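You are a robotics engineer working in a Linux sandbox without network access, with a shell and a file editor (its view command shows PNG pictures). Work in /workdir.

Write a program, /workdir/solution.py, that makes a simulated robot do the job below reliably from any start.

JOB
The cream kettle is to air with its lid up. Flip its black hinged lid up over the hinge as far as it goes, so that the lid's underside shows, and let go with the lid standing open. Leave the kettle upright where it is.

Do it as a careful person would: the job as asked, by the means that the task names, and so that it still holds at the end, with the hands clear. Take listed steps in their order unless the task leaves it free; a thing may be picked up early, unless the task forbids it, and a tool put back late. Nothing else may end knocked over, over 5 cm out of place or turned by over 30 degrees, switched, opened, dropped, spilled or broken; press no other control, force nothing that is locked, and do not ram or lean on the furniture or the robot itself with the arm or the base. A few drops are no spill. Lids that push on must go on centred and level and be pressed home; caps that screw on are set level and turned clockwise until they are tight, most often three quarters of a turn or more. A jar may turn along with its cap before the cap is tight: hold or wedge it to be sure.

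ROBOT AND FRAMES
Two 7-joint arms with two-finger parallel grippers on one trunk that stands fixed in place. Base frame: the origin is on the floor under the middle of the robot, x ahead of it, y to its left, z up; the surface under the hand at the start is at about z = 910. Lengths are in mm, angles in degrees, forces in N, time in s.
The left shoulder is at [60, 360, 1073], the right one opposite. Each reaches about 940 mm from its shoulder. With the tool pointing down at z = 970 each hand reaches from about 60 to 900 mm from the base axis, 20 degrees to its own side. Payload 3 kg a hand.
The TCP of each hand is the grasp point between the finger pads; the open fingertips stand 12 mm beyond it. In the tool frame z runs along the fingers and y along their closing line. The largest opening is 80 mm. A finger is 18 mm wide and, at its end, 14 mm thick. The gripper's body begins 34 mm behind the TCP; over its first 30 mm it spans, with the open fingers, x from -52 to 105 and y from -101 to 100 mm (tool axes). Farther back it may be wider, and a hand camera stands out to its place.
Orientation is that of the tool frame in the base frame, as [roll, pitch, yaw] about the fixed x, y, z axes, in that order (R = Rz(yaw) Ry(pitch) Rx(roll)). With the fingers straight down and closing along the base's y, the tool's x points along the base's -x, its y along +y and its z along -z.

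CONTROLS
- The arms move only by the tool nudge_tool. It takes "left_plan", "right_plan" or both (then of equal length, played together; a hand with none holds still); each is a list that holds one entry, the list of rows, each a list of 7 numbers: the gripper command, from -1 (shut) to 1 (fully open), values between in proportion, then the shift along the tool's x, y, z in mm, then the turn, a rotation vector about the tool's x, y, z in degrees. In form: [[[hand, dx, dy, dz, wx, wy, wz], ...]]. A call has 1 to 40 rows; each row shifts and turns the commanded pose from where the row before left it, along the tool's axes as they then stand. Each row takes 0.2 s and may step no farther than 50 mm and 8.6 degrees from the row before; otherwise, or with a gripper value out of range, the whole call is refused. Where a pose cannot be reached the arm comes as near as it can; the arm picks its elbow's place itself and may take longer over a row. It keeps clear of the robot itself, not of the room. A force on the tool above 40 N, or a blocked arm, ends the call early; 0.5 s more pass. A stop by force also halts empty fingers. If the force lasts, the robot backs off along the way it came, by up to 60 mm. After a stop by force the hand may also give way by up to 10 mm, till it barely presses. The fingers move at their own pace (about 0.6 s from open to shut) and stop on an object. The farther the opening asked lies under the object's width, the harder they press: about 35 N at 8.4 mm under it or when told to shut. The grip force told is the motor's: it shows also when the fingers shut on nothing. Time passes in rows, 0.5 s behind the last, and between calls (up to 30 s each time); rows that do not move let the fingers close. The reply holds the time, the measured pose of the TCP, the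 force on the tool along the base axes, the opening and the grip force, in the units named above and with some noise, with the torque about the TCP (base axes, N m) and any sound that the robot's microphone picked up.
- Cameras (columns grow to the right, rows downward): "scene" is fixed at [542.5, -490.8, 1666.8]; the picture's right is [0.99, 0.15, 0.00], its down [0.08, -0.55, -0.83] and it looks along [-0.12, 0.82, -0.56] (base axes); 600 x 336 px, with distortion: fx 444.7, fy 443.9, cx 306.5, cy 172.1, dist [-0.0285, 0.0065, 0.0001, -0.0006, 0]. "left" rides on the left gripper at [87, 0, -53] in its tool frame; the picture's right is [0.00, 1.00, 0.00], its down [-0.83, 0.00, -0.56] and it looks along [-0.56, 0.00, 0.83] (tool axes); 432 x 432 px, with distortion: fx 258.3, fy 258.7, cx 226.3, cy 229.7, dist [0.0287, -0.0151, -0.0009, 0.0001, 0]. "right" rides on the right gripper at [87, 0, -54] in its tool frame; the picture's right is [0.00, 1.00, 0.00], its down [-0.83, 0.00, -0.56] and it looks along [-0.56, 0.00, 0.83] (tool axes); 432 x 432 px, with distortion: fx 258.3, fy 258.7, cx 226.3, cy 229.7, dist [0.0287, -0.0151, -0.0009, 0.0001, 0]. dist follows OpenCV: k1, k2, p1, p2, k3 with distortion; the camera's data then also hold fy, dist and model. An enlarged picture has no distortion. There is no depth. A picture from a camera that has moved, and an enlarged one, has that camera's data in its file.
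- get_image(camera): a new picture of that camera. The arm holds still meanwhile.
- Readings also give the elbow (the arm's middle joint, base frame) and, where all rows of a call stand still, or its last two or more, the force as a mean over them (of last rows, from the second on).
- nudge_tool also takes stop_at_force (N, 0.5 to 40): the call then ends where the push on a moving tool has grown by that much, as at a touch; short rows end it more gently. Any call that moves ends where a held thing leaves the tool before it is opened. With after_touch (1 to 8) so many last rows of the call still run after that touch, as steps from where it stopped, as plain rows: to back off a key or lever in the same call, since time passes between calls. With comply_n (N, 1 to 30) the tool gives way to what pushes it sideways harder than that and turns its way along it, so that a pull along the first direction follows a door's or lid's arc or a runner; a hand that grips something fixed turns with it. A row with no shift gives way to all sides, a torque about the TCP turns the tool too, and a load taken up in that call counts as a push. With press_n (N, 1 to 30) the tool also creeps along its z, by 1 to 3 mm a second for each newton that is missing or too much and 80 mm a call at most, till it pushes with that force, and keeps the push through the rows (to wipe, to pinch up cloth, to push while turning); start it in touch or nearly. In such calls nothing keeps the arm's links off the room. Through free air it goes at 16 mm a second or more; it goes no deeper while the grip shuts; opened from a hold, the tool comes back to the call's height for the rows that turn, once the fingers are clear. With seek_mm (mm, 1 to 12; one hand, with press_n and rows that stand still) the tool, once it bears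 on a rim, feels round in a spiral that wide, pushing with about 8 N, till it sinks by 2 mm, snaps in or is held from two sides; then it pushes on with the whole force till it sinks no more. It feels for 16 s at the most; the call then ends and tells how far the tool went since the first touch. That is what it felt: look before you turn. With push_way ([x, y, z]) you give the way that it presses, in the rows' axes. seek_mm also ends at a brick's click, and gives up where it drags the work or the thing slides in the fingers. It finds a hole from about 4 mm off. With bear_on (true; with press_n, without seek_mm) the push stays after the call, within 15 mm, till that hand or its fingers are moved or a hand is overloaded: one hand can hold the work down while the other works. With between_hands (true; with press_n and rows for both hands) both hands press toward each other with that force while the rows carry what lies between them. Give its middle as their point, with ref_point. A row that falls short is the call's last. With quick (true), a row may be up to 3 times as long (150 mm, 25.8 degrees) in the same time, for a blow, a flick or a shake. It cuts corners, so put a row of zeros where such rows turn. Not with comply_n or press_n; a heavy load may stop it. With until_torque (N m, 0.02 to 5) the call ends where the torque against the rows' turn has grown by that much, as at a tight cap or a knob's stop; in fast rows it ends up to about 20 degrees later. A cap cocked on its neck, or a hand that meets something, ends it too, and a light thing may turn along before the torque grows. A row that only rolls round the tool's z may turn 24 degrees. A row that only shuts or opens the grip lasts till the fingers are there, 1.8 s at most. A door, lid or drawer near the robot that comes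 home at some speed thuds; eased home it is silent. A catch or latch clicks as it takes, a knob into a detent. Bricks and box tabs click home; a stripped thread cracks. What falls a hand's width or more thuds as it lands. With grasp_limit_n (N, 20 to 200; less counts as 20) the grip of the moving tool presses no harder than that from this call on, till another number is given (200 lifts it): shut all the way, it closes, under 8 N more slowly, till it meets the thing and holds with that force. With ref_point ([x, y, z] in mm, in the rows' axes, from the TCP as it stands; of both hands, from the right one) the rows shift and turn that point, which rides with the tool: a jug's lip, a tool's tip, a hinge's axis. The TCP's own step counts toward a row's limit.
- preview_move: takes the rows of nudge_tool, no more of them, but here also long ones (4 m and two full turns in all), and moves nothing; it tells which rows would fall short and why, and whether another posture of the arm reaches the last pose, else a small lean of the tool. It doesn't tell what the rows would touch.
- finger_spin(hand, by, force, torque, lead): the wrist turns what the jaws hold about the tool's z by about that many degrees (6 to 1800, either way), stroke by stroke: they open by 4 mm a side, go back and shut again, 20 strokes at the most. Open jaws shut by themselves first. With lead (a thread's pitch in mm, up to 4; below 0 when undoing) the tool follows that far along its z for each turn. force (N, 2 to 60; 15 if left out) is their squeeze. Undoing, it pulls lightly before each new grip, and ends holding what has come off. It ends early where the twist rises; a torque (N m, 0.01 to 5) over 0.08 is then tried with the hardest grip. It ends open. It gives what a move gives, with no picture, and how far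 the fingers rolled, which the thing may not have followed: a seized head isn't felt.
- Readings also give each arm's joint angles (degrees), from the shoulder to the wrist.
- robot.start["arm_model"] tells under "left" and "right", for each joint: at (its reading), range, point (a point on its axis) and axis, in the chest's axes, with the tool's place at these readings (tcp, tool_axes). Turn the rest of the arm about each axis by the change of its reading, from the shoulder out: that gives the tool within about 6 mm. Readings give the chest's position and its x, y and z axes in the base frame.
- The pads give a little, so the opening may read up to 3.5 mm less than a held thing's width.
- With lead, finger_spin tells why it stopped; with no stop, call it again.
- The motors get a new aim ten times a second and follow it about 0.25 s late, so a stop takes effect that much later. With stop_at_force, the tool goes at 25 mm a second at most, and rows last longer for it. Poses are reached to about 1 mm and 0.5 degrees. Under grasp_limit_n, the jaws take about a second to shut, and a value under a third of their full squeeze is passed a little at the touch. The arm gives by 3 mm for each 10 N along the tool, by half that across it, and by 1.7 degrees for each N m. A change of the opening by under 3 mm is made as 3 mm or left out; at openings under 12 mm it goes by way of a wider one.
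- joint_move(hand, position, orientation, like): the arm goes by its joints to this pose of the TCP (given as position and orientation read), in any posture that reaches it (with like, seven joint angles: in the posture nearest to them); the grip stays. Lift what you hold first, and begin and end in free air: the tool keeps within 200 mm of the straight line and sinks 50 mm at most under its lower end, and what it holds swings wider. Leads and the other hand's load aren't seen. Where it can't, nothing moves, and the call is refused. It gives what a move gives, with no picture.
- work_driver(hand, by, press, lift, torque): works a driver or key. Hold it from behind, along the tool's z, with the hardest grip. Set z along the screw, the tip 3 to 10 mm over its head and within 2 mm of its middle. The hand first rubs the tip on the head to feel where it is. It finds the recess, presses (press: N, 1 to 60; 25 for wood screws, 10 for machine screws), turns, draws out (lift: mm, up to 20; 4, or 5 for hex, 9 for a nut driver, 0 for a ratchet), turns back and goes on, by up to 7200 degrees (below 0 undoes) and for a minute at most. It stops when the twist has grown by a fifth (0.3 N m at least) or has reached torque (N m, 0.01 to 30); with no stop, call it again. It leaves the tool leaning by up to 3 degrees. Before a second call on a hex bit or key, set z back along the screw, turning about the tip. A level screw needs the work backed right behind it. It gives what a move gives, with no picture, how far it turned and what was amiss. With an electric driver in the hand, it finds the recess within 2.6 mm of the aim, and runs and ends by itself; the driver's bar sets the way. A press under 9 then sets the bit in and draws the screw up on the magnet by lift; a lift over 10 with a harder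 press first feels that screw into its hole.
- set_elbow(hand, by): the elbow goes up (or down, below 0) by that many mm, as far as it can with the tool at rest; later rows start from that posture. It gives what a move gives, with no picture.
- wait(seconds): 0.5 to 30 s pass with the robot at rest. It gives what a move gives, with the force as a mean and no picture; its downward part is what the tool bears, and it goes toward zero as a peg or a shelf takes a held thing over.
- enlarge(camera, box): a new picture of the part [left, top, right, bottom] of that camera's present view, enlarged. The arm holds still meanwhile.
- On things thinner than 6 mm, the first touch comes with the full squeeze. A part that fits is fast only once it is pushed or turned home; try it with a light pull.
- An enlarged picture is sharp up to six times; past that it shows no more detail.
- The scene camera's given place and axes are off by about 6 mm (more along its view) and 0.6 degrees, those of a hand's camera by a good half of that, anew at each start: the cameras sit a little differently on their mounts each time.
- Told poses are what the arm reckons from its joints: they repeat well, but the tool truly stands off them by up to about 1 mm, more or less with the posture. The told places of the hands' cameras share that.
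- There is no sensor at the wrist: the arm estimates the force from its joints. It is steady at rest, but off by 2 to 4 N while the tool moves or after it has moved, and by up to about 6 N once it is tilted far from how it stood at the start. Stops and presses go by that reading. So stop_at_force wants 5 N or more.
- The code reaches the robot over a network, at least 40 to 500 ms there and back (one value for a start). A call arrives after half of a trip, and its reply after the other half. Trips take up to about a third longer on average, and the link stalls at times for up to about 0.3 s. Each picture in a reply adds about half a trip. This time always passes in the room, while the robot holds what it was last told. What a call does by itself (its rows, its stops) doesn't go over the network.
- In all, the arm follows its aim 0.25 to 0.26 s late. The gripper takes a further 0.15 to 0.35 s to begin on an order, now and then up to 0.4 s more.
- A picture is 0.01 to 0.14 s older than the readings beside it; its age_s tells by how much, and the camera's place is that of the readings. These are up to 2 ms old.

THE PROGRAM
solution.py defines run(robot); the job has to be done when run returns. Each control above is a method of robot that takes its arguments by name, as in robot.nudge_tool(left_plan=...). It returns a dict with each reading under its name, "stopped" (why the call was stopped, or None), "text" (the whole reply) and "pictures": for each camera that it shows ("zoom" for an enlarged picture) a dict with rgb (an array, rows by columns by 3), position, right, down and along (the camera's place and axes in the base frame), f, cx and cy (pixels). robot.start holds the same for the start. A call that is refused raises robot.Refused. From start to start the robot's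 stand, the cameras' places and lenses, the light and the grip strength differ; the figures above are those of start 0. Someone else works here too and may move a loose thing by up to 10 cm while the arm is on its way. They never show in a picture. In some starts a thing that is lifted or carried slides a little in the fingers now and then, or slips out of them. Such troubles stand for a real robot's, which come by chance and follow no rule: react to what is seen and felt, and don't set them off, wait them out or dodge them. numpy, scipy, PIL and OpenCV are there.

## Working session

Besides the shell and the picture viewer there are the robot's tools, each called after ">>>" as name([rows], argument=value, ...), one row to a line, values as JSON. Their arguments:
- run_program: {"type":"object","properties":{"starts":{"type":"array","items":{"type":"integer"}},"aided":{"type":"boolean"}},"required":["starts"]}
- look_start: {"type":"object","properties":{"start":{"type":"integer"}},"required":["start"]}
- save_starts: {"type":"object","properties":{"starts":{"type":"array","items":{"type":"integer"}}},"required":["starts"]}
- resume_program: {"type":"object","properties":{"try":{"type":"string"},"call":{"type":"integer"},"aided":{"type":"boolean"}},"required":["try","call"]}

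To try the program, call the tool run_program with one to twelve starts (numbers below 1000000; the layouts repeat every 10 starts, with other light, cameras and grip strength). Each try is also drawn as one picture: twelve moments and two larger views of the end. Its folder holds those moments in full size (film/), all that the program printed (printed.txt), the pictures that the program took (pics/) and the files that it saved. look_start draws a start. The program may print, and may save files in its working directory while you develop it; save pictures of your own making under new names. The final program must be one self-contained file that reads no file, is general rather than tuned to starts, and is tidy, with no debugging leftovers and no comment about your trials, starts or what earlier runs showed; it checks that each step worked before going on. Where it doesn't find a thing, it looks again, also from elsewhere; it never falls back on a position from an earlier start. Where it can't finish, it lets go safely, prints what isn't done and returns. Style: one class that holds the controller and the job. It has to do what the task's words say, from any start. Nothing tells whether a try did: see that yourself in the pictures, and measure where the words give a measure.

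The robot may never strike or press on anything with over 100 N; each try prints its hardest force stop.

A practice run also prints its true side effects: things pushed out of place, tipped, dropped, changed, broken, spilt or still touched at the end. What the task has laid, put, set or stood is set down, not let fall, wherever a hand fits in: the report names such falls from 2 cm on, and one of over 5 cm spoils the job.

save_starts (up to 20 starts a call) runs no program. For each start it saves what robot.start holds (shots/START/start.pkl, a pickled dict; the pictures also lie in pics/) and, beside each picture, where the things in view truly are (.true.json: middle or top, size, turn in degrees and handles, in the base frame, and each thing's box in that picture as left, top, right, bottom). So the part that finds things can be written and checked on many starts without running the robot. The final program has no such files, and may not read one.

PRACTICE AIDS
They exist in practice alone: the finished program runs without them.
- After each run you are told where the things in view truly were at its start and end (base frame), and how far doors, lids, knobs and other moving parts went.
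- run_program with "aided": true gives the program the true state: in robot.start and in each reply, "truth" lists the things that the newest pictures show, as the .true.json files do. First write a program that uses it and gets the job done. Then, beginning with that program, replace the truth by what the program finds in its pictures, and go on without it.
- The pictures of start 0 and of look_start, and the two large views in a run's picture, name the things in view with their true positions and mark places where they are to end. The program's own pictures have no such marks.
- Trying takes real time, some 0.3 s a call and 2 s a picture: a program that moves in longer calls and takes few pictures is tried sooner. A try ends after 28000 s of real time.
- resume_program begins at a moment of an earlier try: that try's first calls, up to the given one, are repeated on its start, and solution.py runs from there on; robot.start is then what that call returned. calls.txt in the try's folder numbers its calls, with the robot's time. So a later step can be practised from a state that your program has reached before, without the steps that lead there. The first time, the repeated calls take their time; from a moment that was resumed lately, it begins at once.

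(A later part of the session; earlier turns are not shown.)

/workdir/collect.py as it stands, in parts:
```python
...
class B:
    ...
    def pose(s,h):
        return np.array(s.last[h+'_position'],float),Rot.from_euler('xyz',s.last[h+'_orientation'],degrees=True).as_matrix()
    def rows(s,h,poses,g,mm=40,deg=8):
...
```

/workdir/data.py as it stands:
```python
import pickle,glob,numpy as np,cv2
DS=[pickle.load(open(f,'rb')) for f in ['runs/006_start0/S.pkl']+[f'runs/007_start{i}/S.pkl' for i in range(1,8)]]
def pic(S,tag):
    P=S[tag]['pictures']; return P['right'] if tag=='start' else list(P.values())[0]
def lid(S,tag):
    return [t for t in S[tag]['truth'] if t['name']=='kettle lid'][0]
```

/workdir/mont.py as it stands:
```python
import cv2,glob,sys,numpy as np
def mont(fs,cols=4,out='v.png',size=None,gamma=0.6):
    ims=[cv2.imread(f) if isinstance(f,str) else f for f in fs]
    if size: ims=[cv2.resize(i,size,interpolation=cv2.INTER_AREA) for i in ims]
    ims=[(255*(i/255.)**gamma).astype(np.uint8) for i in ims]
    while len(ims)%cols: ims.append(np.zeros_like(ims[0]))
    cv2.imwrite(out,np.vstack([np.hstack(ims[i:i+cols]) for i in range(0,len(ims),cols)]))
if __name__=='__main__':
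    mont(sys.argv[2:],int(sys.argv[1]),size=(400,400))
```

View /workdir/v.png

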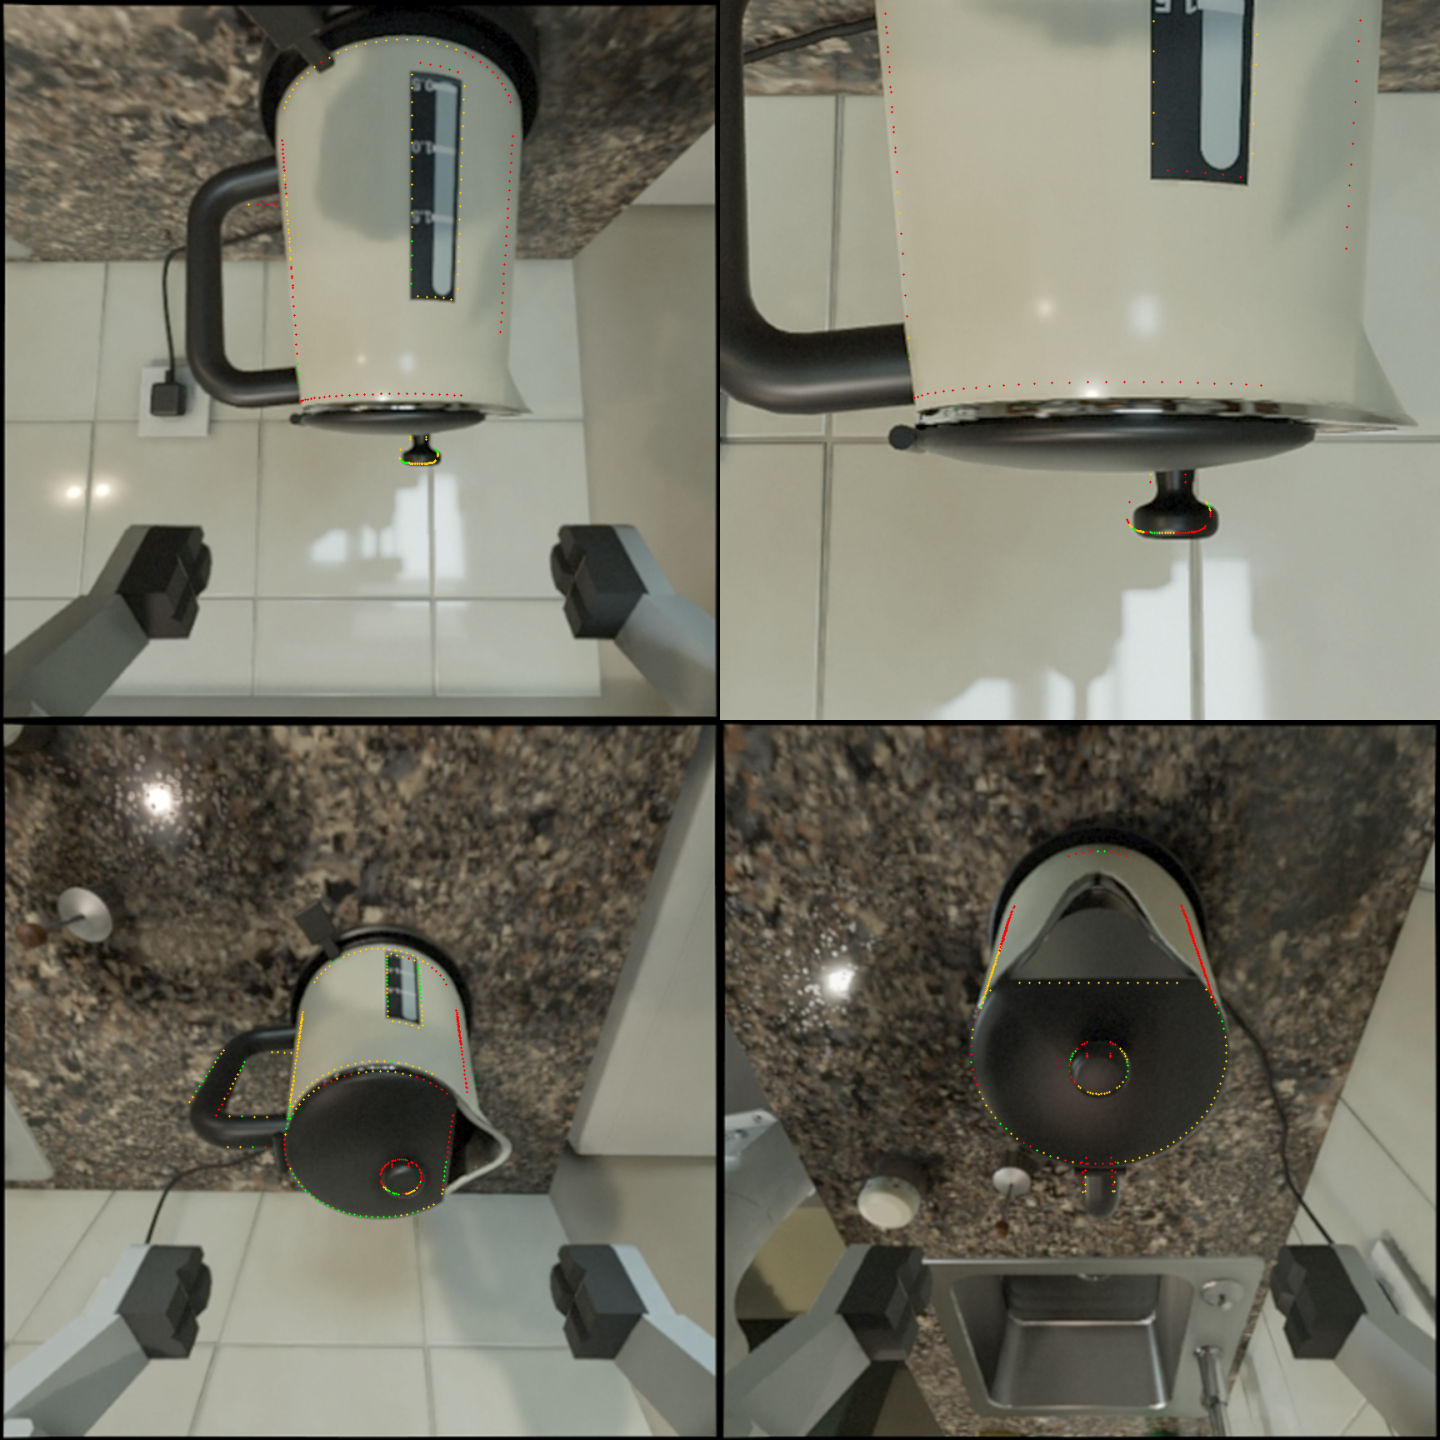

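```bash
cd /workdir; cat > model.py <<'E'
import numpy as np, cv2
from scipy.spatial.transform import Rotation as Rot
from scipy.optimize import least_squares
from scipy.ndimage import map_coordinates
SH=dict(r0=78,r1=71,r2=62,fr=78,fz=12,nr=61,nz=193,g0=65,g1=86,gz0=29,gz1=143,gs=0.0,
  ku=12.7,kr=12,kz=221,kh=4,sr=5,lu=0,lr=59,lz=199,lh=7,cu=42,cz=203,hu=-128,hu2=-126,hr=10,hz0=45,hz1=180,hs0=0,hs1=0)
HINGE=np.array([-61.8,0,199.])
U,V,Z=np.eye(3)
def ring(a): a=np.radians(a); return np.stack([np.cos(a),np.sin(a),0*a],-1)
def unit(v): return v/np.linalg.norm(v,axis=-1,keepdims=True)
def col(x): return np.asarray(x,float)[...,None]
def build(s):
    rings=[];marks=[];rn=[];mn=[]
    def R(name,c,T,r,sl,pol,lid):
        n=len(c); rings.append(np.column_stack([c,np.broadcast_to(T,(n,3))]+[np.broadcast_to(x,n) for x in(r,sl,pol,lid)])); rn.extend([name]*n)
    def K(name,P,N,B,lid):
        n=len(P); marks.append(np.column_stack([P,np.broadcast_to(unit(N),(n,3)),np.broadcast_to(B,(n,3)),np.full(n,lid)])); mn.extend([name]*n)
    c=np.polyfit([15,100,185],[s['r0'],s['r1'],s['r2']],2); rad=lambda z:np.polyval(c,z); slope=lambda z:-np.polyval(np.polyder(c),z)
    z=np.arange(20,165,5.); R('body',col(z)*Z,Z,rad(z),slope(z),-1,0)
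    e=np.radians(np.arange(-60,85,8.)); R('knob',s['ku']*U+col(s['kz']+s['kh']*np.sin(e))*Z,Z,s['kr']-s['kh']+s['kh']*np.cos(e),np.tan(e),1,1)
    R('stem',s['ku']*U+col([210,212])*Z,Z,s['sr'],0,1,1)
    t=np.linspace(0,1,14); R('handle',col(s['hu']+t*(s['hu2']-s['hu']))*U+col(75+80*t)*Z,Z,s['hr'],0,1,0)
    t=np.linspace(0,1,5)
    R('harm1',col(-75-28*t)*U+col(s['hz1']+t*s['hs1'])*Z,U,s['hr'],0,1,0)
    R('harm0',col(-85-18*t)*U+col(s['hz0']+t*s['hs0'])*Z,U,s['hr'],0,1,0)
    e=ring(np.arange(0,360,4.)); K('foot',e*s['fr']+Z*s['fz'],e+0.1*Z,Z,0)
    e=ring(np.arange(60,301,4.)); K('neck',e*s['nr']+Z*s['nz'],e+0.1*Z,-Z,0)
    z=np.linspace(35,136,16); gs=s['gs']*(z-83)/53
    for g,sg in((s['g0']-gs,-1),(s['g1']+gs,1)): K('gauge%d'%sg,ring(g)*col(rad(z))+col(z)*Z,ring(g)+0.1*Z,ring(g+90*sg),0)
    e=ring(np.linspace(s['g0']+4,s['g1']-4,5))
    for g,sg in((s['gz0'],-1),(s['gz1'],1)): K('gaugez',e*rad(g)+g*Z,e+0.1*Z,Z*sg,0)
    e=ring(np.arange(52,309,4.)); K('lid',e*s['lr']+[s['lu'],0,s['lz']],Z,e,1)
    K('chord',[s['cu'],0,s['cz']]+col(np.linspace(-32,32,17))*V,Z,U,1)
    return dict(rings=np.vstack(rings),marks=np.vstack(marks),name=np.array(rn+rn+mn))
class View:
    def __init__(s,p):
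        s.K=np.array([[p['f'],0,p['cx']],[0,p.get('fy',p['f']),p['cy']],[0,0,1.]])
        s.rgb=cv2.undistort(p['rgb'],s.K,np.array(p.get('dist',[0,0,0,0.]),float))
        s.g=cv2.GaussianBlur(s.rgb.astype(np.float32).mean(2),(0,0),0.7)
        s.c=np.array(p['position'],float); s.R=np.column_stack([p['right'],p['down'],p['along']])
    def frame(s,pose,mount):
        Rk=Rot.from_euler('z',pose[3],degrees=True).as_matrix()
        return Rk.T@(s.c+s.R@mount[:3]-pose[:3]),Rk.T@s.R@Rot.from_rotvec(mount[3:],degrees=True).as_matrix()
    def proj(s,P,pose,mount):
        c,R=s.frame(pose,mount); X=(P-c)@R
        return X[:,:2]/X[:,2:]*s.K[[0,1],[0,1]]+s.K[:2,2]
def edges(M,eye,ang):
    Q=Rot.from_euler('y',-ang,degrees=True).as_matrix()
    def sw(X,l,o=0): return np.where(l>0,(X-o)@Q.T+o,X)
    c,T,r,sl,pol,l=np.split(M['rings'],[3,6,7,8,9],1); c=sw(c,l,HINGE); T=sw(T,l)
    D=eye-c; h=(D*T).sum(1,keepdims=True); D=D-h*T; cos=(r-sl*h)/np.linalg.norm(D,axis=1,keepdims=True); D=unit(D)
    P=[];m=[];ok=[]
    for sg in(1,-1):
        e=cos*D+sg*np.sqrt(np.maximum(1-cos**2,0))*np.cross(T,D)
        P.append(c+r*e); m.append(pol*(e+sl*T)); ok.append(abs(cos[:,0])<1)
    p,N,B,l=np.split(M['marks'],[3,6,9],1); p=sw(p,l,HINGE); N=sw(N,l); B=sw(B,l)
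    d=unit(eye-p); P.append(p); m.append(np.cross(np.cross(B,N),d)); ok.append((d*N).sum(1)>0.15)
    m[-1]*=np.sign((m[-1]*B).sum(1))[:,None]
    return np.vstack(P),np.vstack(m),np.concatenate(ok)
def match(v,M,pose,mount,w):
    c,R=v.frame(pose,mount); P,m,ok=edges(M,c,pose[4])
    d=unit(c-P)
    Q=P[:,None]+d[:,None]*np.arange(6,200,8.)[None,:,None]
    hid=((np.hypot(Q[...,0],Q[...,1])<77-Q[...,2]*0.095)&(Q[...,2]>0)&(Q[...,2]<200)).any(1)
    n=unit((m@R)[:,:2]); p=v.proj(P,pose,mount)
    ok=ok&~hid&(p>w+5).all(1)&(p<v.g.shape[0]-w-6).all(1)
    idx=np.flatnonzero(ok);p,n=p[ok],n[ok]
    o=np.arange(-w-1,w+1.01,0.5); t=n[:,::-1]*[1,-1]
    q=p[:,None,None]+n[:,None,None]*o[None,:,None,None]+t[:,None,None]*np.array([-1.5,0,1.5])[None,None,:,None]
    I=map_coordinates(v.g,[q[...,1],q[...,0]],order=1).mean(2)
    G=I[:,2:]-I[:,:-2]; o=o[1:-1]; rel=G/(I[:,1:-1]+15)
    peak=(G[:,1:-1]>=G[:,2:])&(G[:,1:-1]>G[:,:-2])
    sc=np.where(peak,np.minimum(rel[:,1:-1],0.35),0)*np.exp(-0.5*(o[1:-1]/w)**2)
    j=sc.argmax(1)+1; i=np.arange(len(j))
    a,b,cc=G[i,j-1],G[i,j],G[i,j+1]
    off=o[j]+0.25*np.clip((a-cc)/np.minimum(a-2*b+cc,-1e-6),-2,2)
    st=np.where(peak[i,j-1],rel[i,j],0)
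    return idx,p,n,off,st
def overlay(v,M,pose,mount,w=3,sc=2):
    idx,p,n,off,st=match(v,M,pose,mount,w)
    im=cv2.resize((255*(v.rgb[:,:,::-1]/255.)**0.6).astype(np.uint8),None,fx=sc,fy=sc,interpolation=cv2.INTER_CUBIC)
    for q,o,s in zip(p,off,st):
        col=(0,0,255) if s<0.08 else (0,255,0) if abs(o)<1 else (0,200,255)
        cv2.circle(im,tuple(np.round((q+0.5)*sc-0.5).astype(int)),1,col,-1)
    return im
E
cat > calib.py <<'E'
from data import *
from model import *
from mont import mont
import json
keys=[k for k in SH if k not in('lh',)]
tags=['start','side','front','top','near','sidez','topz']
VS=[[View(pic(S,t)) for t in tags] for S in DS]
base=[np.array([588.3,68.3+round((lid(S,'side')['centre'][1]-65)/50)*50,926,90,0]) for S in DS]
nk=len(keys); x=np.r_[[SH[k] for k in keys],np.zeros(10*len(DS))]; x0=x.copy()
sig=np.r_[[10]*nk,np.tile([.3,.3,.2,.2,3,3,3,.35,.35,.35],len(DS))]
def un(x,i):
    y=x[nk+10*i:nk+10*i+10]; return base[i]+np.r_[y[:4],0],y[4:]
def mk(x): return build({**SH,**dict(zip(keys,x[:nk]))})
for w in (8,6,4,3,2,2,2):
    M=mk(x); obs=[]
    for i,vs in enumerate(VS):
        o=[]
        for v in vs:
            z=v.K[0,0]/258
            idx,p,n,off,st=match(v,M,*un(x,i),round(w*z)); k=st>0.08
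            o.append((idx[k],p[k]+n[k]*off[k,None],n[k],np.minimum(st[k]/0.25,1)/z**.5))
        obs.append(o)
    def res1(x,M,i):
        po,mo=un(x,i); out=[]
        for v,(idx,q,n,wt) in zip(VS[i],obs[i]):
            P=edges(M,v.frame(po,mo)[0],0)[0][idx]; out.append(((v.proj(P,po,mo)-q)*n).sum(1)*wt)
        return np.concatenate(out)
    for it in range(2):
        M=mk(x); Ms=[mk(x+np.eye(len(x))[j]*.01) for j in range(nk)]
        H=np.diag(1/sig**2); g=(x-x0)/sig**2; allr=[]
        for i in range(len(DS)):
            r=res1(x,M,i); J=np.zeros((len(r),len(x))); allr.append(r)
            for j in range(nk): J[:,j]=(res1(x,Ms[j],i)-r)/.01
            for j in range(nk+10*i,nk+10*i+10): J[:,j]=(res1(x+np.eye(len(x))[j]*.01,M,i)-r)/.01
            W=1/(1+(r/(w/5))**2)/1.5**2; H+=J.T@(J*W[:,None]); g+=J.T@(W*r)
        x=x-np.linalg.solve(H,g)
    print(w,np.median(abs(np.concatenate(allr))))
sh={k:round(float(v),2) for k,v in zip(keys,x)}; print(sh); json.dump({**SH,**sh},open('shape.json','w'))
np.set_printoptions(precision=2,suppress=True,linewidth=150); print(x[nk:].reshape(-1,10))
M=mk(x)
for j,t in enumerate(tags):
    st={}
    for i in range(len(DS)):
        idx,p,n,off,s=match(VS[i][j],M,*un(x,i),3)
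        for nm,o,ss in zip(M['name'][idx],off,s): st.setdefault(str(nm),[]).append((o,ss))
    print(t,' '.join('%s:%d%%/%.2f/%.2f'%(k,100*np.mean(a[:,1]>.08),np.median(a[a[:,1]>.08,0]),np.median(abs(a[a[:,1]>.08,0]))) for k,a in((k,np.array(v)) for k,v in st.items()) if (a[:,1]>.08).any()))
mont([overlay(VS[1][j],M,*un(x,1)) for j in (1,5,2,3)],2,gamma=1,size=(720,720))
E
time python3 calib.py
```

```text
8 0.864889425557629
6 0.43990255749034335
4 0.3436285692520386
3 0.2921418725341448
2 0.2705609893359214
2 0.26834441704452344
2 0.26577091332213854
{'r0': 80.02, 'r1': 70.64, 'r2': 61.0, 'fr': 78.83, 'fz': 16.59, 'nr': 59.15, 'nz': 192.8, 'g0': 67.88, 'g1': 87.8, 'gz0': 34.71, 'gz1': 144.93, 'gs': -0.0, 'ku': 13.21, 'kr': 11.77, 'kz': 222.11, 'kh': 4.68, 'sr': 5.24, 'lu': -1.01, 'lr': 59.35, 'lz': 198.58, 'cu': 42.49, 'cz': 198.4, 'hu': -126.98, 'hu2': -121.76, 'hr': 11.29, 'hz0': 38.08, 'hz1': 179.17, 'hs0': 4.73, 'hs1': 0.9}
[[ -0.1   -0.08   0.08  -0.03   0.62  -0.16  -0.42  -0.42   0.17  -0.05]
 [ -0.5   -0.21  -0.02  -0.06   0.31  -1.47   3.41  -0.24  -0.32   0.11]
 [ -0.42  -0.19  -0.12   0.02  -0.5    4.35   5.98  -0.21  -0.13  -0.18]
 [ -0.39  -0.43  -0.08  -0.05  -0.7    4.87  -0.23  -0.36   0.15  -0.33]
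 [ -0.2   -0.02  -0.    -0.02  -3.68   1.89  -6.01   0.17   0.07  -0.16]
 [  0.05  -0.36   0.01  -0.02  -1.48  -2.6   -7.15  -0.01  -0.34  -0.13]
 [ -0.07   0.08  -0.07  -0.2    1.01   2.01 -13.22   0.1    0.17  -0.37]
 [  0.03   0.89   0.2    0.09  -2.44   0.64  -0.07   0.23   0.04  -0.36]]
start body:86%/0.02/0.15 knob:28%/0.31/1.31 handle:92%/-0.29/0.34 harm1:88%/-0.20/0.39 harm0:68%/-0.60/0.67 foot:92%/-0.08/0.16 neck:94%/-0.10/0.19 gauge-1:66%/0.45/0.45 gauge1:100%/-0.13/0.17 gaugez:94%/-0.10/0.23 lid:91%/0.53/1.24 chord:70%/0.27/0.49
side body:59%/0.04/0.23 knob:100%/-0.23/0.26 stem:100%/-0.03/0.13 handle:100%/-0.25/0.34 harm1:100%/0.31/0.49 harm0:100%/0.10/0.29 foot:93%/-0.02/0.11 neck:100%/0.21/0.25 gauge-1:100%/0.00/0.12 gauge1:100%/-0.02/0.15 gaugez:100%/-0.16/0.21
front body:100%/-0.20/0.31 knob:28%/-0.85/0.85 handle:96%/-0.15/0.37 harm1:100%/-0.04/0.46 harm0:83%/-0.21/0.27 foot:100%/0.09/0.17 neck:100%/0.02/0.20 gauge-1:100%/-0.21/0.26 gauge1:100%/0.35/0.35 gaugez:85%/-0.07/0.25 lid:92%/0.61/0.98 chord:31%/-0.94/1.08
top body:100%/-0.06/0.14 knob:59%/-0.28/0.99 handle:59%/1.52/1.92 harm1:65%/0.10/0.54 foot:100%/0.09/0.14 lid:81%/-0.44/0.60 chord:100%/-0.05/0.28
near body:99%/-0.05/0.25 knob:61%/-0.26/0.69 stem:3%/1.67/1.67 harm1:46%/-0.24/0.98 foot:100%/0.05/0.21 lid:81%/0.18/0.59 chord:97%/0.08/0.31
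sidez body:31%/0.70/1.34 knob:100%/0.32/0.43 stem:100%/0.03/0.45 harm1:90%/0.86/1.00 handle:100%/0.67/0.76 neck:100%/-0.19/0.32 gauge-1:100%/0.56/0.56 gauge1:100%/-0.56/0.56 gaugez:100%/0.27/0.31
topz body:100%/0.15/0.28 knob:83%/0.30/0.72 handle:19%/2.62/2.62 harm1:57%/0.39/0.45 lid:80%/-0.06/0.39 chord:100%/-0.14/0.30 foot:100%/1.10/1.10
real	0m30.985s
user	0m41.754s
sys	0m1.135s
```

View /workdir/v.png

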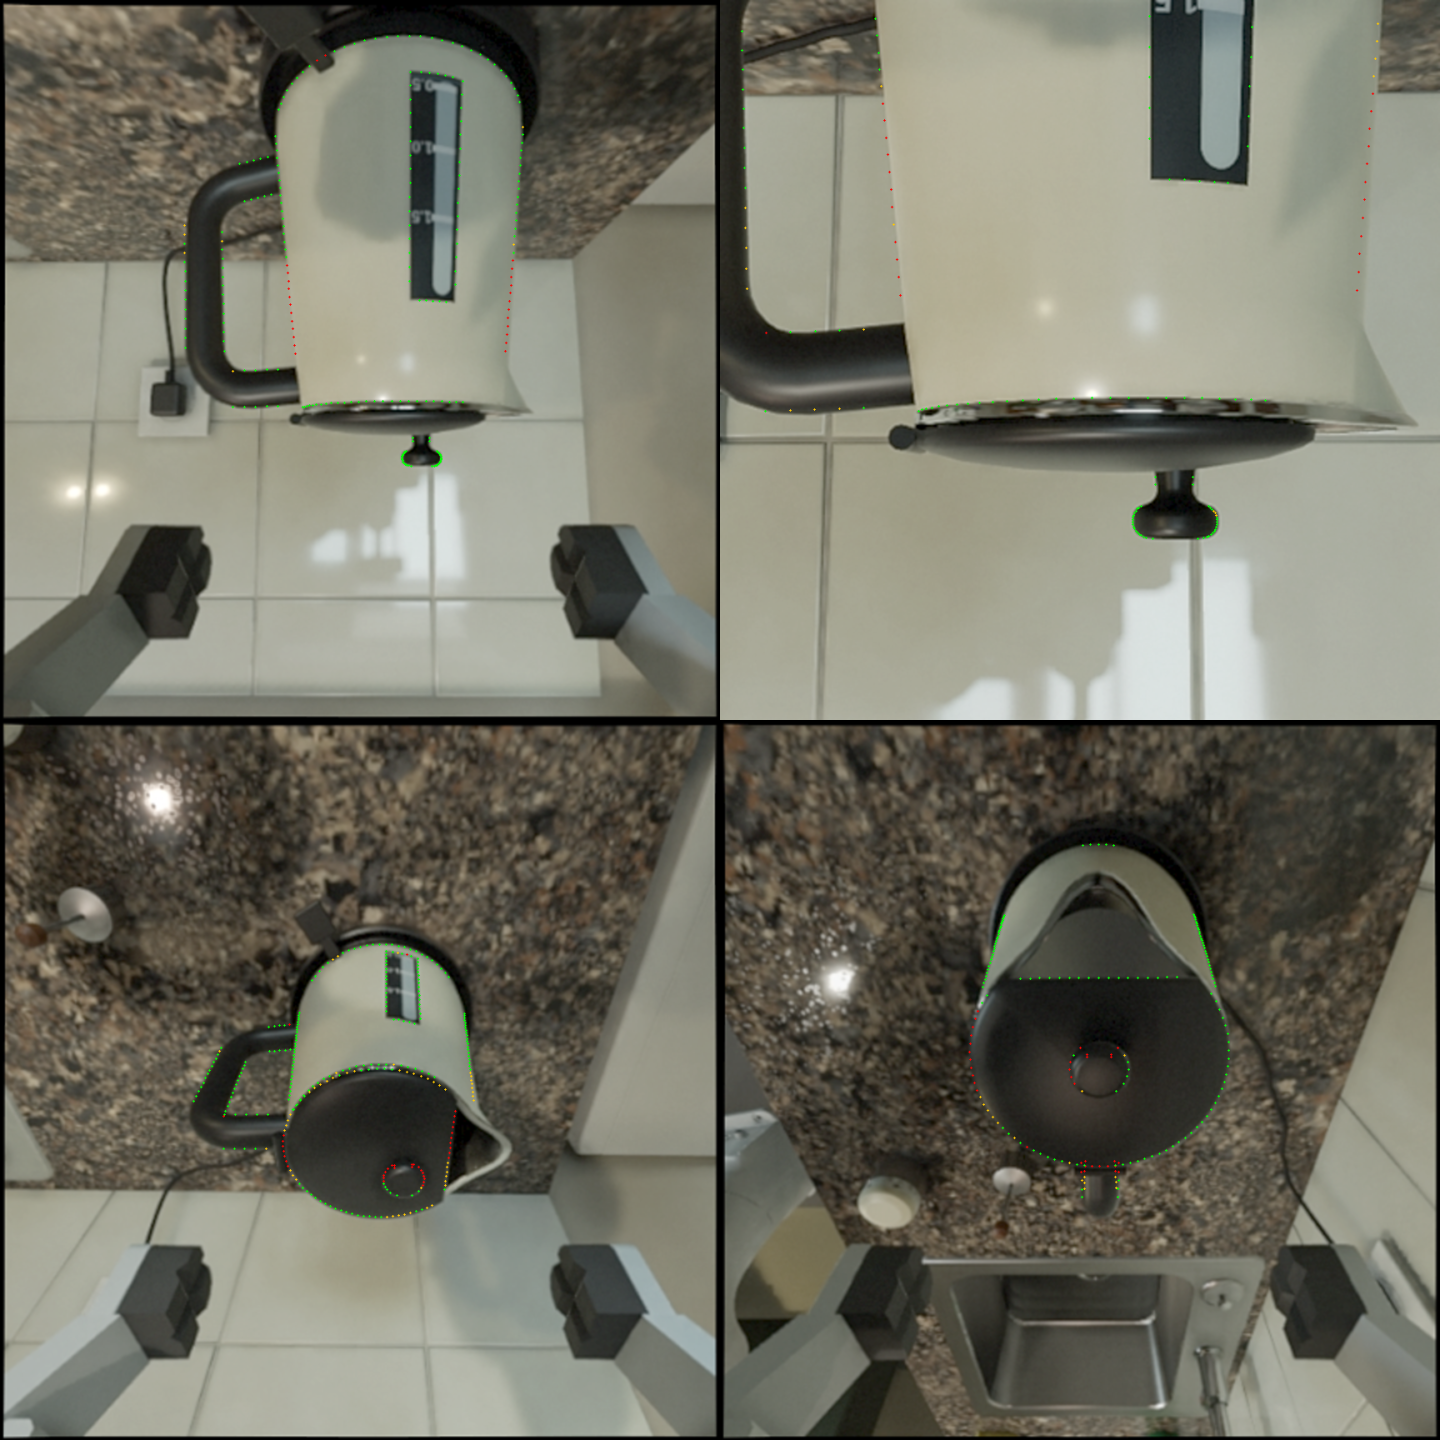

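```bash
cd /workdir; cat > solution.py <<'E'
"""Flips the kettle's hinged lid up by its knob and leaves it standing open.

An edge model of the kettle is fitted to pictures that one hand takes from several sides. The fit
gives the kettle's place and heading, and how that hand's camera truly sits on its mount. The hand
then pinches the knob, turns about the hinge up to the lid's stop, lets go and looks at the result.
"""
from types import SimpleNamespace

import cv2
import numpy as np
from scipy.ndimage import map_coordinates
from scipy.optimize import least_squares
from scipy.spatial.transform import Rotation

X, Y, Z = np.eye(3)

# The kettle's own frame (mm): origin under the middle of its body, x toward the spout, z up.
HINGE = np.array([-61.8, 0.0, 199.0])
KNOB = np.array([13.2, 0.0, 222.1])
KNOB_WIDTH = 23.5
BODY_RADIUS, BODY_TAPER, BODY_HEIGHT = 81.7, 0.112, 200.0
LID_STOP = 82.0
FOOT_LEVEL = 910.0 + 16.0  # counter and power base; only a first guess for the fit

# A state holds the kettle's x, y, z and heading, the lid's angle, then the shift and the turn of
# the camera on its mount. SPREAD is how far each is expected to lie from its first guess.
HEADING, LID, MOUNT = 3, 4, slice(5, 11)
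SPREAD = np.array([50, 50, 8, 20, 1, 3, 3, 7, 0.35, 0.35, 0.35])

MIN_SUPPORT = 0.4  # share of the model's edges that a picture has to show
MAX_MISFIT = 1.2   # mm; more between the pictures means that the kettle was moved
OPEN, AJAR, SHUT = 1.0, 0.4, -1.0
GRIP_FORCE = 20
ATTEMPTS = 5


class KettleLidJob:
    """Controller, vision and job."""

    def __init__(self, robot):
        self.robot = robot
        self.reading = robot.start
        self.hand = "right"
        self.state = None
        self.views = []
        self.swung = None  # how far the hand has turned since it took the knob; None when clear
        self.rings, self.marks = self.build_model()

    # ---------------------------------------------------------------- geometry

    @staticmethod
    def unit(v):
        return v / np.linalg.norm(v, axis=-1, keepdims=True)

    @staticmethod
    def bearing(degrees):
        a = np.radians(degrees)
        return np.stack([np.cos(a), np.sin(a), np.zeros_like(a)], -1)

    @staticmethod
    def turn(vector):
        return Rotation.from_rotvec(vector, degrees=True).as_matrix()

    def tool_axes(self, fingers, camera_side):
        z = self.unit(fingers)
        x = self.unit(camera_side - z * (camera_side @ z))
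        return np.column_stack([x, np.cross(z, x), z])

    def to_base(self, point):
        return self.state[:3] + self.turn(self.state[HEADING] * Z) @ point

    # ---------------------------------------------------------------- the kettle's model

    def build_model(self):
        """Returns two tables of edges.

        Rings are cross-sections of round parts, seen as outlines: centre, axis, radius, slope,
        +1 if darker than the background (else -1), 1 if on the lid.
        Marks are edges fixed on a surface: point, normal, way to the brighter side, 1 if on the lid.
        """
        def table(*columns):
            return np.column_stack([np.broadcast_to(c, (len(columns[0]), 3)) if i < 2 or np.ndim(c) == 2
                                    else np.broadcast_to(c, len(columns[0])) for i, c in enumerate(columns)])

        def tube(start, end, count, radius, on_lid):
            return table(np.linspace(start, end, count), self.unit(np.subtract(end, start)), radius, 0, 1, on_lid)

        def on_body(azimuth, height, brighter):
            out, height = self.bearing(azimuth), np.reshape(height, (-1, 1))
            points = out * (BODY_RADIUS - BODY_TAPER * height) + height * Z
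            return table(points, out + BODY_TAPER * Z, brighter[None], 0)

        wall = np.arange(20.0, 165, 5)
        rim = np.radians(np.arange(-60, 85, 8))
        rings = [
            table(np.outer(wall, Z), Z, BODY_RADIUS - BODY_TAPER * wall, BODY_TAPER, -1, 0),
            table(KNOB + np.outer(4.7 * np.sin(rim), Z), Z, 7.1 + 4.7 * np.cos(rim), np.tan(rim), 1, 1),
            tube([-127.0, 0, 75], [-121.8, 0, 155], 14, 11.3, 0),   # handle: grip, upper and lower arm
            tube([-75.0, 0, 179.2], [-103.0, 0, 180.1], 5, 11.3, 0),
            tube([-85.0, 0, 38.1], [-103.0, 0, 42.8], 5, 11.3, 0),
        ]
        foot = self.bearing(np.arange(0.0, 360, 4))
        neck = self.bearing(np.arange(60.0, 301, 4))
        lid = self.bearing(np.arange(52.0, 309, 4))
        along, across = np.linspace(40, 138, 16), np.linspace(72, 84, 5)
        marks = [
            table(78.8 * foot + 16.6 * Z, foot + BODY_TAPER * Z, Z[None], 0),
            table(59.2 * neck + 192.8 * Z, neck + BODY_TAPER * Z, -Z[None], 0),
            on_body(67.9, along, self.bearing(67.9 - 90)),          # the water gauge's four sides
            on_body(87.8, along, self.bearing(87.8 + 90)),
            on_body(across, 34.7, -Z),
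            on_body(across, 144.9, Z),
            table(59.3 * lid + [-1.0, 0, 198.6], Z, lid, 1),
            table(np.linspace([42.5, -32, 198.4], [42.5, 32, 198.4], 17), Z, X[None], 1),
        ]
        return np.vstack(rings), np.vstack(marks)

    def model_edges(self, eye, lid_angle):
        """The edges that show from eye: points, normals toward the brighter side, and if on the lid."""
        lid_turn = self.turn(-lid_angle * Y)

        def swing(v, on_lid, about=0.0):
            return np.where(on_lid > 0, (v - about) @ lid_turn.T + about, v)

        centre, axis, radius, slope, sign, ring_on_lid = np.split(self.rings, [3, 6, 7, 8, 9], 1)
        centre, axis = swing(centre, ring_on_lid, HINGE), swing(axis, ring_on_lid)
        height = ((eye - centre) * axis).sum(1, keepdims=True)
        toward = eye - centre - height * axis
        cos = (radius - slope * height) / np.linalg.norm(toward, axis=1, keepdims=True)
        sideways = np.sqrt(np.maximum(1 - cos ** 2, 0)) * np.cross(axis, self.unit(toward))
        parts = []
        for out in (cos * self.unit(toward) + sideways, cos * self.unit(toward) - sideways):
            parts.append((centre + radius * out, sign * (out + slope * axis), ring_on_lid[:, 0], abs(cos[:, 0]) < 1))

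        point, normal, brighter, on_lid = np.split(self.marks, [3, 6, 9], 1)
        point, normal, brighter = swing(point, on_lid, HINGE), swing(normal, on_lid), swing(brighter, on_lid)
        sight = self.unit(eye - point)
        parts.append((point, np.cross(sight, np.cross(brighter, normal)), on_lid[:, 0], (sight * normal).sum(1) > 0.15))

        point, normal, on_lid, shows = (np.concatenate(p) for p in zip(*parts))
        ray = point[:, None] + self.unit(eye - point)[:, None] * np.arange(6.0, 200, 8)[:, None]
        in_body = np.hypot(ray[..., 0], ray[..., 1]) < BODY_RADIUS - 3 - BODY_TAPER * ray[..., 2]
        shows &= ~(in_body & (ray[..., 2] < BODY_HEIGHT)).any(1)
        return point[shows], normal[shows], on_lid[shows] > 0

    # ---------------------------------------------------------------- vision

    @staticmethod
    def make_view(picture):
        lens = np.array([[picture["f"], 0, picture["cx"]],
                         [0, picture.get("fy", picture["f"]), picture["cy"]], [0, 0, 1.0]])
        grey = np.asarray(picture["rgb"], np.float32).mean(2)
        grey = cv2.undistort(grey, lens, np.array(picture.get("dist", [0, 0, 0, 0]), float))
        return SimpleNamespace(
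            grey=cv2.GaussianBlur(grey, (0, 0), 0.7), focal=lens.diagonal()[:2], centre=lens[:2, 2],
            position=np.array(picture["position"], float),
            axes=np.column_stack([picture["right"], picture["down"], picture["along"]]))

    def take_view(self):
        return self.make_view(self.robot.get_image(camera=self.hand)["pictures"][self.hand])

    def camera(self, view, state):
        """The camera's place and axes in the kettle's frame."""
        back, mount = self.turn(-state[HEADING] * Z), state[MOUNT]
        return back @ (view.position + view.axes @ mount[:3] - state[:3]), back @ view.axes @ self.turn(mount[3:])

    def project(self, view, state, points):
        eye, axes = self.camera(view, state)
        local = (points - eye) @ axes
        return local[..., :2] / np.maximum(local[..., 2:], 1.0) * view.focal + view.centre

    @staticmethod
    def in_picture(view, pixels, margin):
        return ((pixels > margin) & (pixels < np.array(view.grey.shape[::-1]) - 1 - margin)).all(-1)

    def match(self, view, state, reach):
        """Seeks each model edge in the picture, up to reach pixels to either side of its place."""
        eye, axes = self.camera(view, state)
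        points, normals, on_lid = self.model_edges(eye, state[LID])
        pixels = self.project(view, state, points)
        keep = self.in_picture(view, pixels, reach + 5)
        points, pixels, normals = points[keep], pixels[keep], self.unit((normals[keep] @ axes)[:, :2])

        steps = np.arange(-reach - 1, reach + 1.1, 0.5)
        line = pixels[:, None] + normals[:, None] * steps[:, None]
        tangent = (normals[:, ::-1] * [1, -1])[:, None]
        profile = np.mean([map_coordinates(view.grey, (line + k * tangent).T[::-1], order=1).T
                           for k in (-1.5, 0, 1.5)], 0)
        rise = profile[:, 2:] - profile[:, :-2]
        before, at, after, steps = rise[:, :-2], rise[:, 1:-1], rise[:, 2:], steps[2:-2]
        contrast = np.where((at > before) & (at >= after), at / (profile[:, 2:-2] + 15), 0)
        best = (np.minimum(contrast, 0.35) * np.exp(-0.5 * (steps / reach) ** 2)).argmax(1)
        before, at, after, contrast = (a[np.arange(len(best)), best] for a in (before, at, after, contrast))
        offset = steps[best] + 0.25 * np.clip((before - after) / np.minimum(before - 2 * at + after, -1e-6), -2, 2)
        weight = np.where(contrast > 0.08, np.minimum(contrast / 0.25, 1), 0)
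        return SimpleNamespace(points=points, pixels=pixels + normals * offset[:, None], normals=normals,
                               weight=weight, on_lid=on_lid[keep], hit=weight * (abs(offset) < reach / 2))

    def edge_errors(self, view, state):
        edges = view.edges
        return ((self.project(view, state, edges.points) - edges.pixels) * edges.normals).sum(1)

    def solve(self, views, state, tolerance):
        """The state that lays the model best on the edges matched in these views."""
        guess = state.copy()
        guess[2], guess[MOUNT] = FOOT_LEVEL, 0

        def errors(s):
            e = np.concatenate([self.edge_errors(v, s) * v.edges.weight for v in views]) / tolerance
            softened = np.sign(e) * np.sqrt(np.log1p(e ** 2)) * tolerance
            return np.concatenate([softened / 1.5, (s - guess) / SPREAD])

        return least_squares(errors, state, x_scale=SPREAD, max_nfev=15).x

    def fit(self, view, state):
        """Draws the model onto one picture; returns the state and the share of its edges that show."""
        for reach in (16, 12, 8, 5, 3, 2, 2):
            view.edges = self.match(view, state, reach)
            if len(view.edges.hit) < 60:
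                return state, 0.0
            state = self.solve([view], state, reach / 4)
        return state, view.edges.hit.mean()

    def best_angle(self, view, state, index, angles, reach):
        """The state with that heading or lid angle which the picture bears out best."""
        states = np.tile(state, (len(angles), 1))
        states[:, index] = angles
        return max(states, key=lambda s: (self.match(view, s, reach).hit - 0.3).sum())

    def candidates(self, view):
        """Places on the counter where a light body stands between a dark foot and a dark top."""
        places = np.stack(np.meshgrid(np.arange(250.0, 900, 8), np.arange(-700.0, 700, 8), FOOT_LEVEL), -1).reshape(-1, 3)
        facing = np.degrees(np.arctan2(*(view.position - places).T[1::-1]))[:, None]
        shade = np.log(cv2.GaussianBlur(view.grey, (0, 0), 1.5) + 10)

        def sample(azimuths, circles):
            out = self.bearing(facing + azimuths)
            points = np.hstack([places[:, None] + radius * out + height * Z for radius, height in circles])
            pixels = self.project(view, np.zeros(len(SPREAD)), points)
            return map_coordinates(shade, pixels.T[::-1], order=1).T, self.in_picture(view, pixels, 3).mean(1)

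        body, body_seen = sample(np.linspace(-60, 60, 7), [(BODY_RADIUS - BODY_TAPER * h, h) for h in range(35, 180, 35)])
        top, top_seen = sample(np.arange(0, 360, 36), [(22, BODY_HEIGHT), (46, BODY_HEIGHT)])
        foot, foot_seen = sample(np.linspace(-80, 80, 9), [(88, 0), (100, -10)])
        score = body.mean(1) - (top.mean(1) + foot.mean(1)) / 2 - (top.std(1) + foot.std(1)) / 2
        score[np.min([body_seen, top_seen, foot_seen], 0) < 0.8] = 0
        for _ in range(4):
            if score.max() <= 0:
                return
            place = places[score.argmax()]
            score[np.linalg.norm(places - place, axis=1) < 40] = 0
            yield place

    def search(self, view):
        """Seeks the kettle anywhere in a picture; returns its state or None."""
        for place in self.candidates(view):
            state = np.concatenate([place, np.zeros(len(SPREAD) - 3)])
            for reach in (8, 4):
                state = self.best_angle(view, state, HEADING, np.arange(-180, 180, 5), reach)
                state, support = self.fit(view, state)
            if support > MIN_SUPPORT:
                return state
        return None

    def misfit(self, view, state):
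        """How far, in mm, the edges of a view lie from the model in this state."""
        edges = view.edges
        distance = np.linalg.norm(edges.points - self.camera(view, state)[0], axis=1)
        return np.percentile(abs(self.edge_errors(view, state) * distance / view.focal[0])[edges.hit > 0], 75)

    def add_view(self):
        """Refines the state with a new picture; False if it doesn't agree with the earlier ones."""
        view = self.take_view()
        if self.fit(view, self.state)[1] < MIN_SUPPORT:
            return False
        views = self.views + [view]
        state = self.solve(views, self.solve(views, self.state, 5.0), 0.7)
        if max(self.misfit(v, state) for v in views) > MAX_MISFIT:
            return False
        self.views, self.state = views, state
        return True

    def lid_angle(self):
        """The lid's angle in a new picture, or None if the kettle or its lid isn't made out."""
        view = self.take_view()
        state, _ = self.fit(view, self.state)
        state = self.best_angle(view, state, LID, np.arange(0, 96, 1), 3)
        state, support = self.fit(view, state)
        lid = view.edges.hit[view.edges.on_lid]
        return state[LID] if support > MIN_SUPPORT and len(lid) > 20 and lid.mean() > 0.25 else None
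E
cat > t1.py <<'E'
import pickle,json,time,numpy as np,types
from solution import *
np.set_printoptions(precision=1,suppress=True,linewidth=160)
for s in range(20):
    st=pickle.load(open(f'shots/{s}/start.pkl','rb'))
    L=[t for t in json.load(open(f'shots/{s}/pics/000_scene.true.json'))['things'] if t['name']=='kettle lid'][0]
    tr=np.array([588.1,L['centre'][1]+3.2,926,90])
    J=KettleLidJob(types.SimpleNamespace(start=st)); out=''
    for c in('left','right'):
        v=J.make_view(st['pictures'][c]); t=time.time()
        cand=[round(float(np.linalg.norm(p-tr[:3]))) for p in J.candidates(v)]
        r=J.search(v)
        out+=' | %s %s %s %.1fs'%(c,cand,None if r is None else (str(r[:4]-tr),round(float(v.edges.hit.mean()),2)),time.time()-t)
    print(s,out)
E
python3 t1.py
```

```text
0  | left [6, 527, 310, 36] ('[-0.5  1.  -1.2  0.2]', 0.7) 1.3s | right [2, 40, 486, 460] ('[-1.  -2.8  0.4 -0.6]', 0.56) 1.7s
1  | left [7, 276, 323, 237] ('[-5.5 -1.7  0.3 -0.3]', 0.71) 1.7s | right [11, 302, 30, 475] ('[-2.6  0.7  2.9 -0.2]', 0.61) 1.6s
2  | left [14, 270, 319, 232] ('[ 1.7 -1.1  1.6  0.1]', 0.69) 1.1s | right [4, 318, 279, 498] ('[-7.6  0.9  1.3 -0.4]', 0.66) 1.1s
3  | left [10, 41, 529, 293] ('[-1.2 -3.9 -2.9 -0.3]', 0.69) 1.3s | right [8, 34, 43, 515] ('[-5.  -0.8 -2.  -0.7]', 0.56) 1.3s
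4  | left [15, 312, 553, 46] ('[-5.5 -3.9  2.8 -0.4]', 0.67) 1.1s | right [6, 280, 37, 39] ('[ 1.1  3.4 -3.3 -0.4]', 0.57) 1.2s
5  | left [551, 28, 308, 591] ('[   0.5   -0.8   -3.8 -137.3]', 0.56) 2.0s | right [7, 33, 492, 455] ('[ 5.6  2.6 -2.1 -0.5]', 0.54) 1.4s
6  | left [6, 272, 312, 349] ('[-0.1  2.1 -3.  -0.2]', 0.71) 1.6s | right [8, 38, 311, 49] ('[ 5.1 -2.5 -6.9 -0.9]', 0.69) 1.3s
7  | left [9, 313, 40, 37] ('[ 1.1 -2.1 -3.7  0.3]', 0.72) 1.3s | right [11, 257, 299, 33] ('[ 0.9  2.1  0.7 -0.6]', 0.63) 1.1s
8  | left [7, 36, 350, 322] ('[-0.7  0.4 -0.5  0.2]', 0.68) 1.6s | right [7, 575, 609, 292] ('[ 0.8 -0.5  0.5 -0.4]', 0.6) 1.6s
9  | left [10, 260, 303, 38] ('[-0.4 -1.8  2.2 -0. ]', 0.69) 1.9s | right [6, 43, 242, 35] ('[ 2.1 -0.6 -3.9 -0.4]', 0.69) 1.7s
10  | left [2, 42, 295, 304] ('[-4.8  0.1  0.2 -0.3]', 0.66) 1.5s | right [554, 588, 465, 322] None 5.1s
11  | left [9, 278, 40, 238] ('[-1.4 -1.8 -1.1 -0.2]', 0.68) 1.6s | right [545, 585, 458, 509] None 4.9s
12  | left [15, 34, 255, 293] ('[2.3 2.8 0.2 0.4]', 0.72) 1.5s | right [13, 28, 310, 529] ('[-1.6  0.9  2.5 -0.8]', 0.64) 1.2s
13  | left [8, 47, 239, 313] ('[-1.3 -4.7 -2.9 -0.4]', 0.65) 1.6s | right [6, 40, 35, 430] ('[ 1.6 -0.5 -5.2 -0.5]', 0.57) 1.3s
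14  | left [9, 40, 302, 558] ('[ 2.9 -2.5 -1.6 -0. ]', 0.72) 1.4s | right [11, 30, 38, 470] ('[-1.1 -0.5 -2.3 -0.3]', 0.63) 1.6s
15  | left [7, 266, 304, 572] ('[-3.5  0.8  1.7 -0.2]', 0.69) 1.9s | right [615, 597, 308, 287] None 6.3s
16  | left [6, 36, 516, 277] ('[ 4.1  0.5 -5.2  0.1]', 0.63) 2.3s | right [6, 271, 314, 40] ('[ 2.2  0.1 -3.8 -0.7]', 0.63) 1.9s
17  | left [6, 281, 324, 248] ('[ 3.2  0.5 -3.6 -0.1]', 0.71) 1.9s | right [6, 308, 254, 506] ('[ 3.3 -1.1 -0.8 -0.4]', 0.64) 1.9s
18  | left [7, 311, 269, 38] ('[ 4.8 -2.8 -1.9  0.4]', 0.72) 1.8s | right [5, 44, 450, 331] ('[ 1.6 -2.4 -2.9 -0.4]', 0.66) 2.0s
19  | left [2, 270, 480, 522] ('[-1.6  4.7 -2.3  0.5]', 0.69) 1.9s | right [10, 33, 501, 35] ('[ 3.4  1.8 -1.7 -0.4]', 0.56) 1.9s
```

```bash
cd /workdir; cat > t2.py <<'E'
import pickle,json,time,numpy as np,types
from solution import *
from data import *
np.set_printoptions(precision=1,suppress=True,linewidth=160)
for S in DS:
    tr=np.array([588.1,lid(S,'side')['centre'][1]+3.2,926,90])
    J=KettleLidJob(types.SimpleNamespace(start=S['start']))
    v=J.make_view(pic(S,'front')); J.state=J.search(v); J.views=[v]; out='front %s %.2f'%(J.state[:4]-tr,v.edges.hit.mean())
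    for t in('side','top','near','at'):
        v=J.make_view(pic(S,t)); J.take_view=lambda:v
        ok=J.add_view(); out+=' | %s %d %.2f %s'%(t,ok,v.edges.hit.mean(),J.state[:4]-tr)
    print(out); print('    mount',J.state[5:],'misfit',np.round([J.misfit(v,J.state) for v in J.views],2).tolist())
    J.state[LID]=82; v=J.make_view(pic(S,'back')); a=J.lid_angle(); e=v.edges
    print('    back',a,lid(S,'back')['now'],round(e.hit.mean(),2),round(e.hit[e.on_lid].mean(),2),e.on_lid.sum())
    # wrong candidates
    f=[]
    for t in('start','front','top'):
        v=J.make_view(pic(S,t))
        for p in J.candidates(v):
            if np.linalg.norm(p-tr[:3])>100:
                J.candidates=lambda v:[p]; J.search(v); f.append(round(float(v.edges.hit.mean()),2) if len(v.edges.hit) else 0); del J.candidates
    print('    false',f)
E
python3 t2.py
```

```text
front [-1.7 -0.4  0.5 -0.1] 0.69 | side 1 0.85 [ 0.8 -0.1  1.4  0. ] | top 1 0.68 [ 0.  -0.1  0.5 -0. ] | near 1 0.68 [ 0.  -0.1  0.5 -0. ] | at 1 0.53 [ 0.  -0.2  0.5 -0. ]
    mount [ 0.3  0.5 -0.3 -0.4  0.2 -0.1] misfit [0.56, 0.42, 0.57, 0.32, 0.3]
    back -2.3036036536205244e-20 -0.0 0.6 0.45 106
    false [0.19, 0.12, 0.09, 0.09, 0.02, 0.15, 0.13, 0.09]
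front [-2.2  1.4  3.   0.4] 0.71 | side 1 0.86 [0.7 0.4 1.3 0.1] | top 1 0.66 [-0.4 -0.2  0.1  0.1] | near 1 0.68 [-0.5 -0.2  0.1  0.1] | at 1 0.49 [-0.5 -0.2  0.2  0.1]
    mount [-0.1 -1.1  3.9 -0.1 -0.3  0.1] misfit [0.51, 0.4, 0.39, 0.35, 0.2]
    back 82.0 82.0 0.66 0.69 100
    false [0.17, 0.15, 0.1, 0.19, 0.16, 0.14, 0.09]
front [-8.4  1.2  2.4  0. ] 0.76 | side 1 0.87 [0.9 0.7 0.5 0.1] | top 1 0.70 [-0.3 -0.2 -0.6  0.1] | near 1 0.74 [-0.4 -0.2 -0.4  0.1] | at 1 0.55 [-0.5 -0.2 -0.3  0.1]
    mount [-0.5  4.6  6.9 -0.1 -0.2 -0.2] misfit [0.55, 0.51, 0.43, 0.45, 0.2]
    back -2.458677768676051e-19 -0.0 0.63 0.54 106
    false [0.14, 0.15, 0.1, 0.08, 0.08, 0.07, 0.2, 0.17, 0.17]
front [-6.  -0.2 -2.3 -0.4] 0.72 | side 1 0.87 [-1.   1.5 -0.6  0.2] | top 1 0.66 [-0.3 -0.5 -0.1  0.1] | near 1 0.72 [-0.5 -0.5 -0.1  0.1] | at 1 0.56 [-0.4 -0.5 -0.1  0.1]
    mount [-1.5  5.5 -0.  -0.2  0.3 -0.4] misfit [0.5, 0.31, 0.56, 0.45, 0.28]
    back 83.0 82.0 0.71 0.76 98
    false [0.16, 0.09, 0.09, 0.13, 0.16, 0.1]
front [-0.6  3.7 -3.1 -0.1] 0.69 | side 1 0.86 [0.9 4.6 1.2 0.1] | top 1 0.65 [-0.1  0.3  0.  -0. ] | near 1 0.68 [-0.1  0.1  0.1 -0. ] | at 1 0.52 [-0.1  0.1  0.1 -0. ]
    mount [-3.8  2.2 -5.7  0.2  0.1 -0.2] misfit [0.62, 0.35, 0.44, 0.33, 0.21]
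    back 82.0 81.7 0.68 0.7 100
    false [0.14, 0.15, 0.16, 0.13, 0.09, 0.12]
front [ 4.3  2.9 -2.2 -0. ] 0.66 | side 1 0.82 [1.5 1.9 1.5 0. ] | top 1 0.62 [ 0.4 -0.1  0.2 -0.1] | near 1 0.63 [ 0.4 -0.3  0.2 -0.1] | at 1 0.45 [ 0.3 -0.4  0.2 -0.1]
    mount [-1.2 -1.9 -7.   0.1 -0.4 -0.2] misfit [0.61, 0.49, 0.67, 0.35, 0.3]
    back 83.0 82.0 0.6 0.45 100
    false [0.13, 0.09, 0.13, 0.13, 0.03, 0.13, 0.14, 0.11]
front [ 2.6 -1.1 -7.1 -0.5] 0.70 | side 1 0.86 [ 1.2 -2.3  0.2 -0.5] | top 1 0.69 [ 0.2  0.3 -0.6 -0.5] | near 1 0.74 [ 0.2  0.2 -0.2 -0.5] | at 1 0.57 [ 0.2  0.2 -0.2 -0.5]
    mount [  0.7   1.6 -13.    0.    0.2  -0.2] misfit [0.66, 0.8, 0.57, 0.3, 0.32]
    back 83.0 82.0 0.66 0.62 100
    false [0.12, 0.11, 0.11, 0.1, 0.18, 0.09]
front [-1.3  2.6  0.5 -0. ] 0.73 | side 1 0.87 [1.1 4.4 1.4 0.4] | top 1 0.69 [0.3 1.4 0.4 0.3] | near 1 0.70 [0.4 1.3 0.5 0.3] | at 1 0.51 [0.4 1.2 0.5 0.3]
    mount [-2.6  0.4 -0.1  0.1  0.1 -0.4] misfit [0.63, 0.35, 0.58, 0.35, 0.28]
    back 83.0 82.0 0.67 0.68 100
    false [0.12, 0.19, 0.09, 0.1, 0.1, 0.12, 0.13]
```

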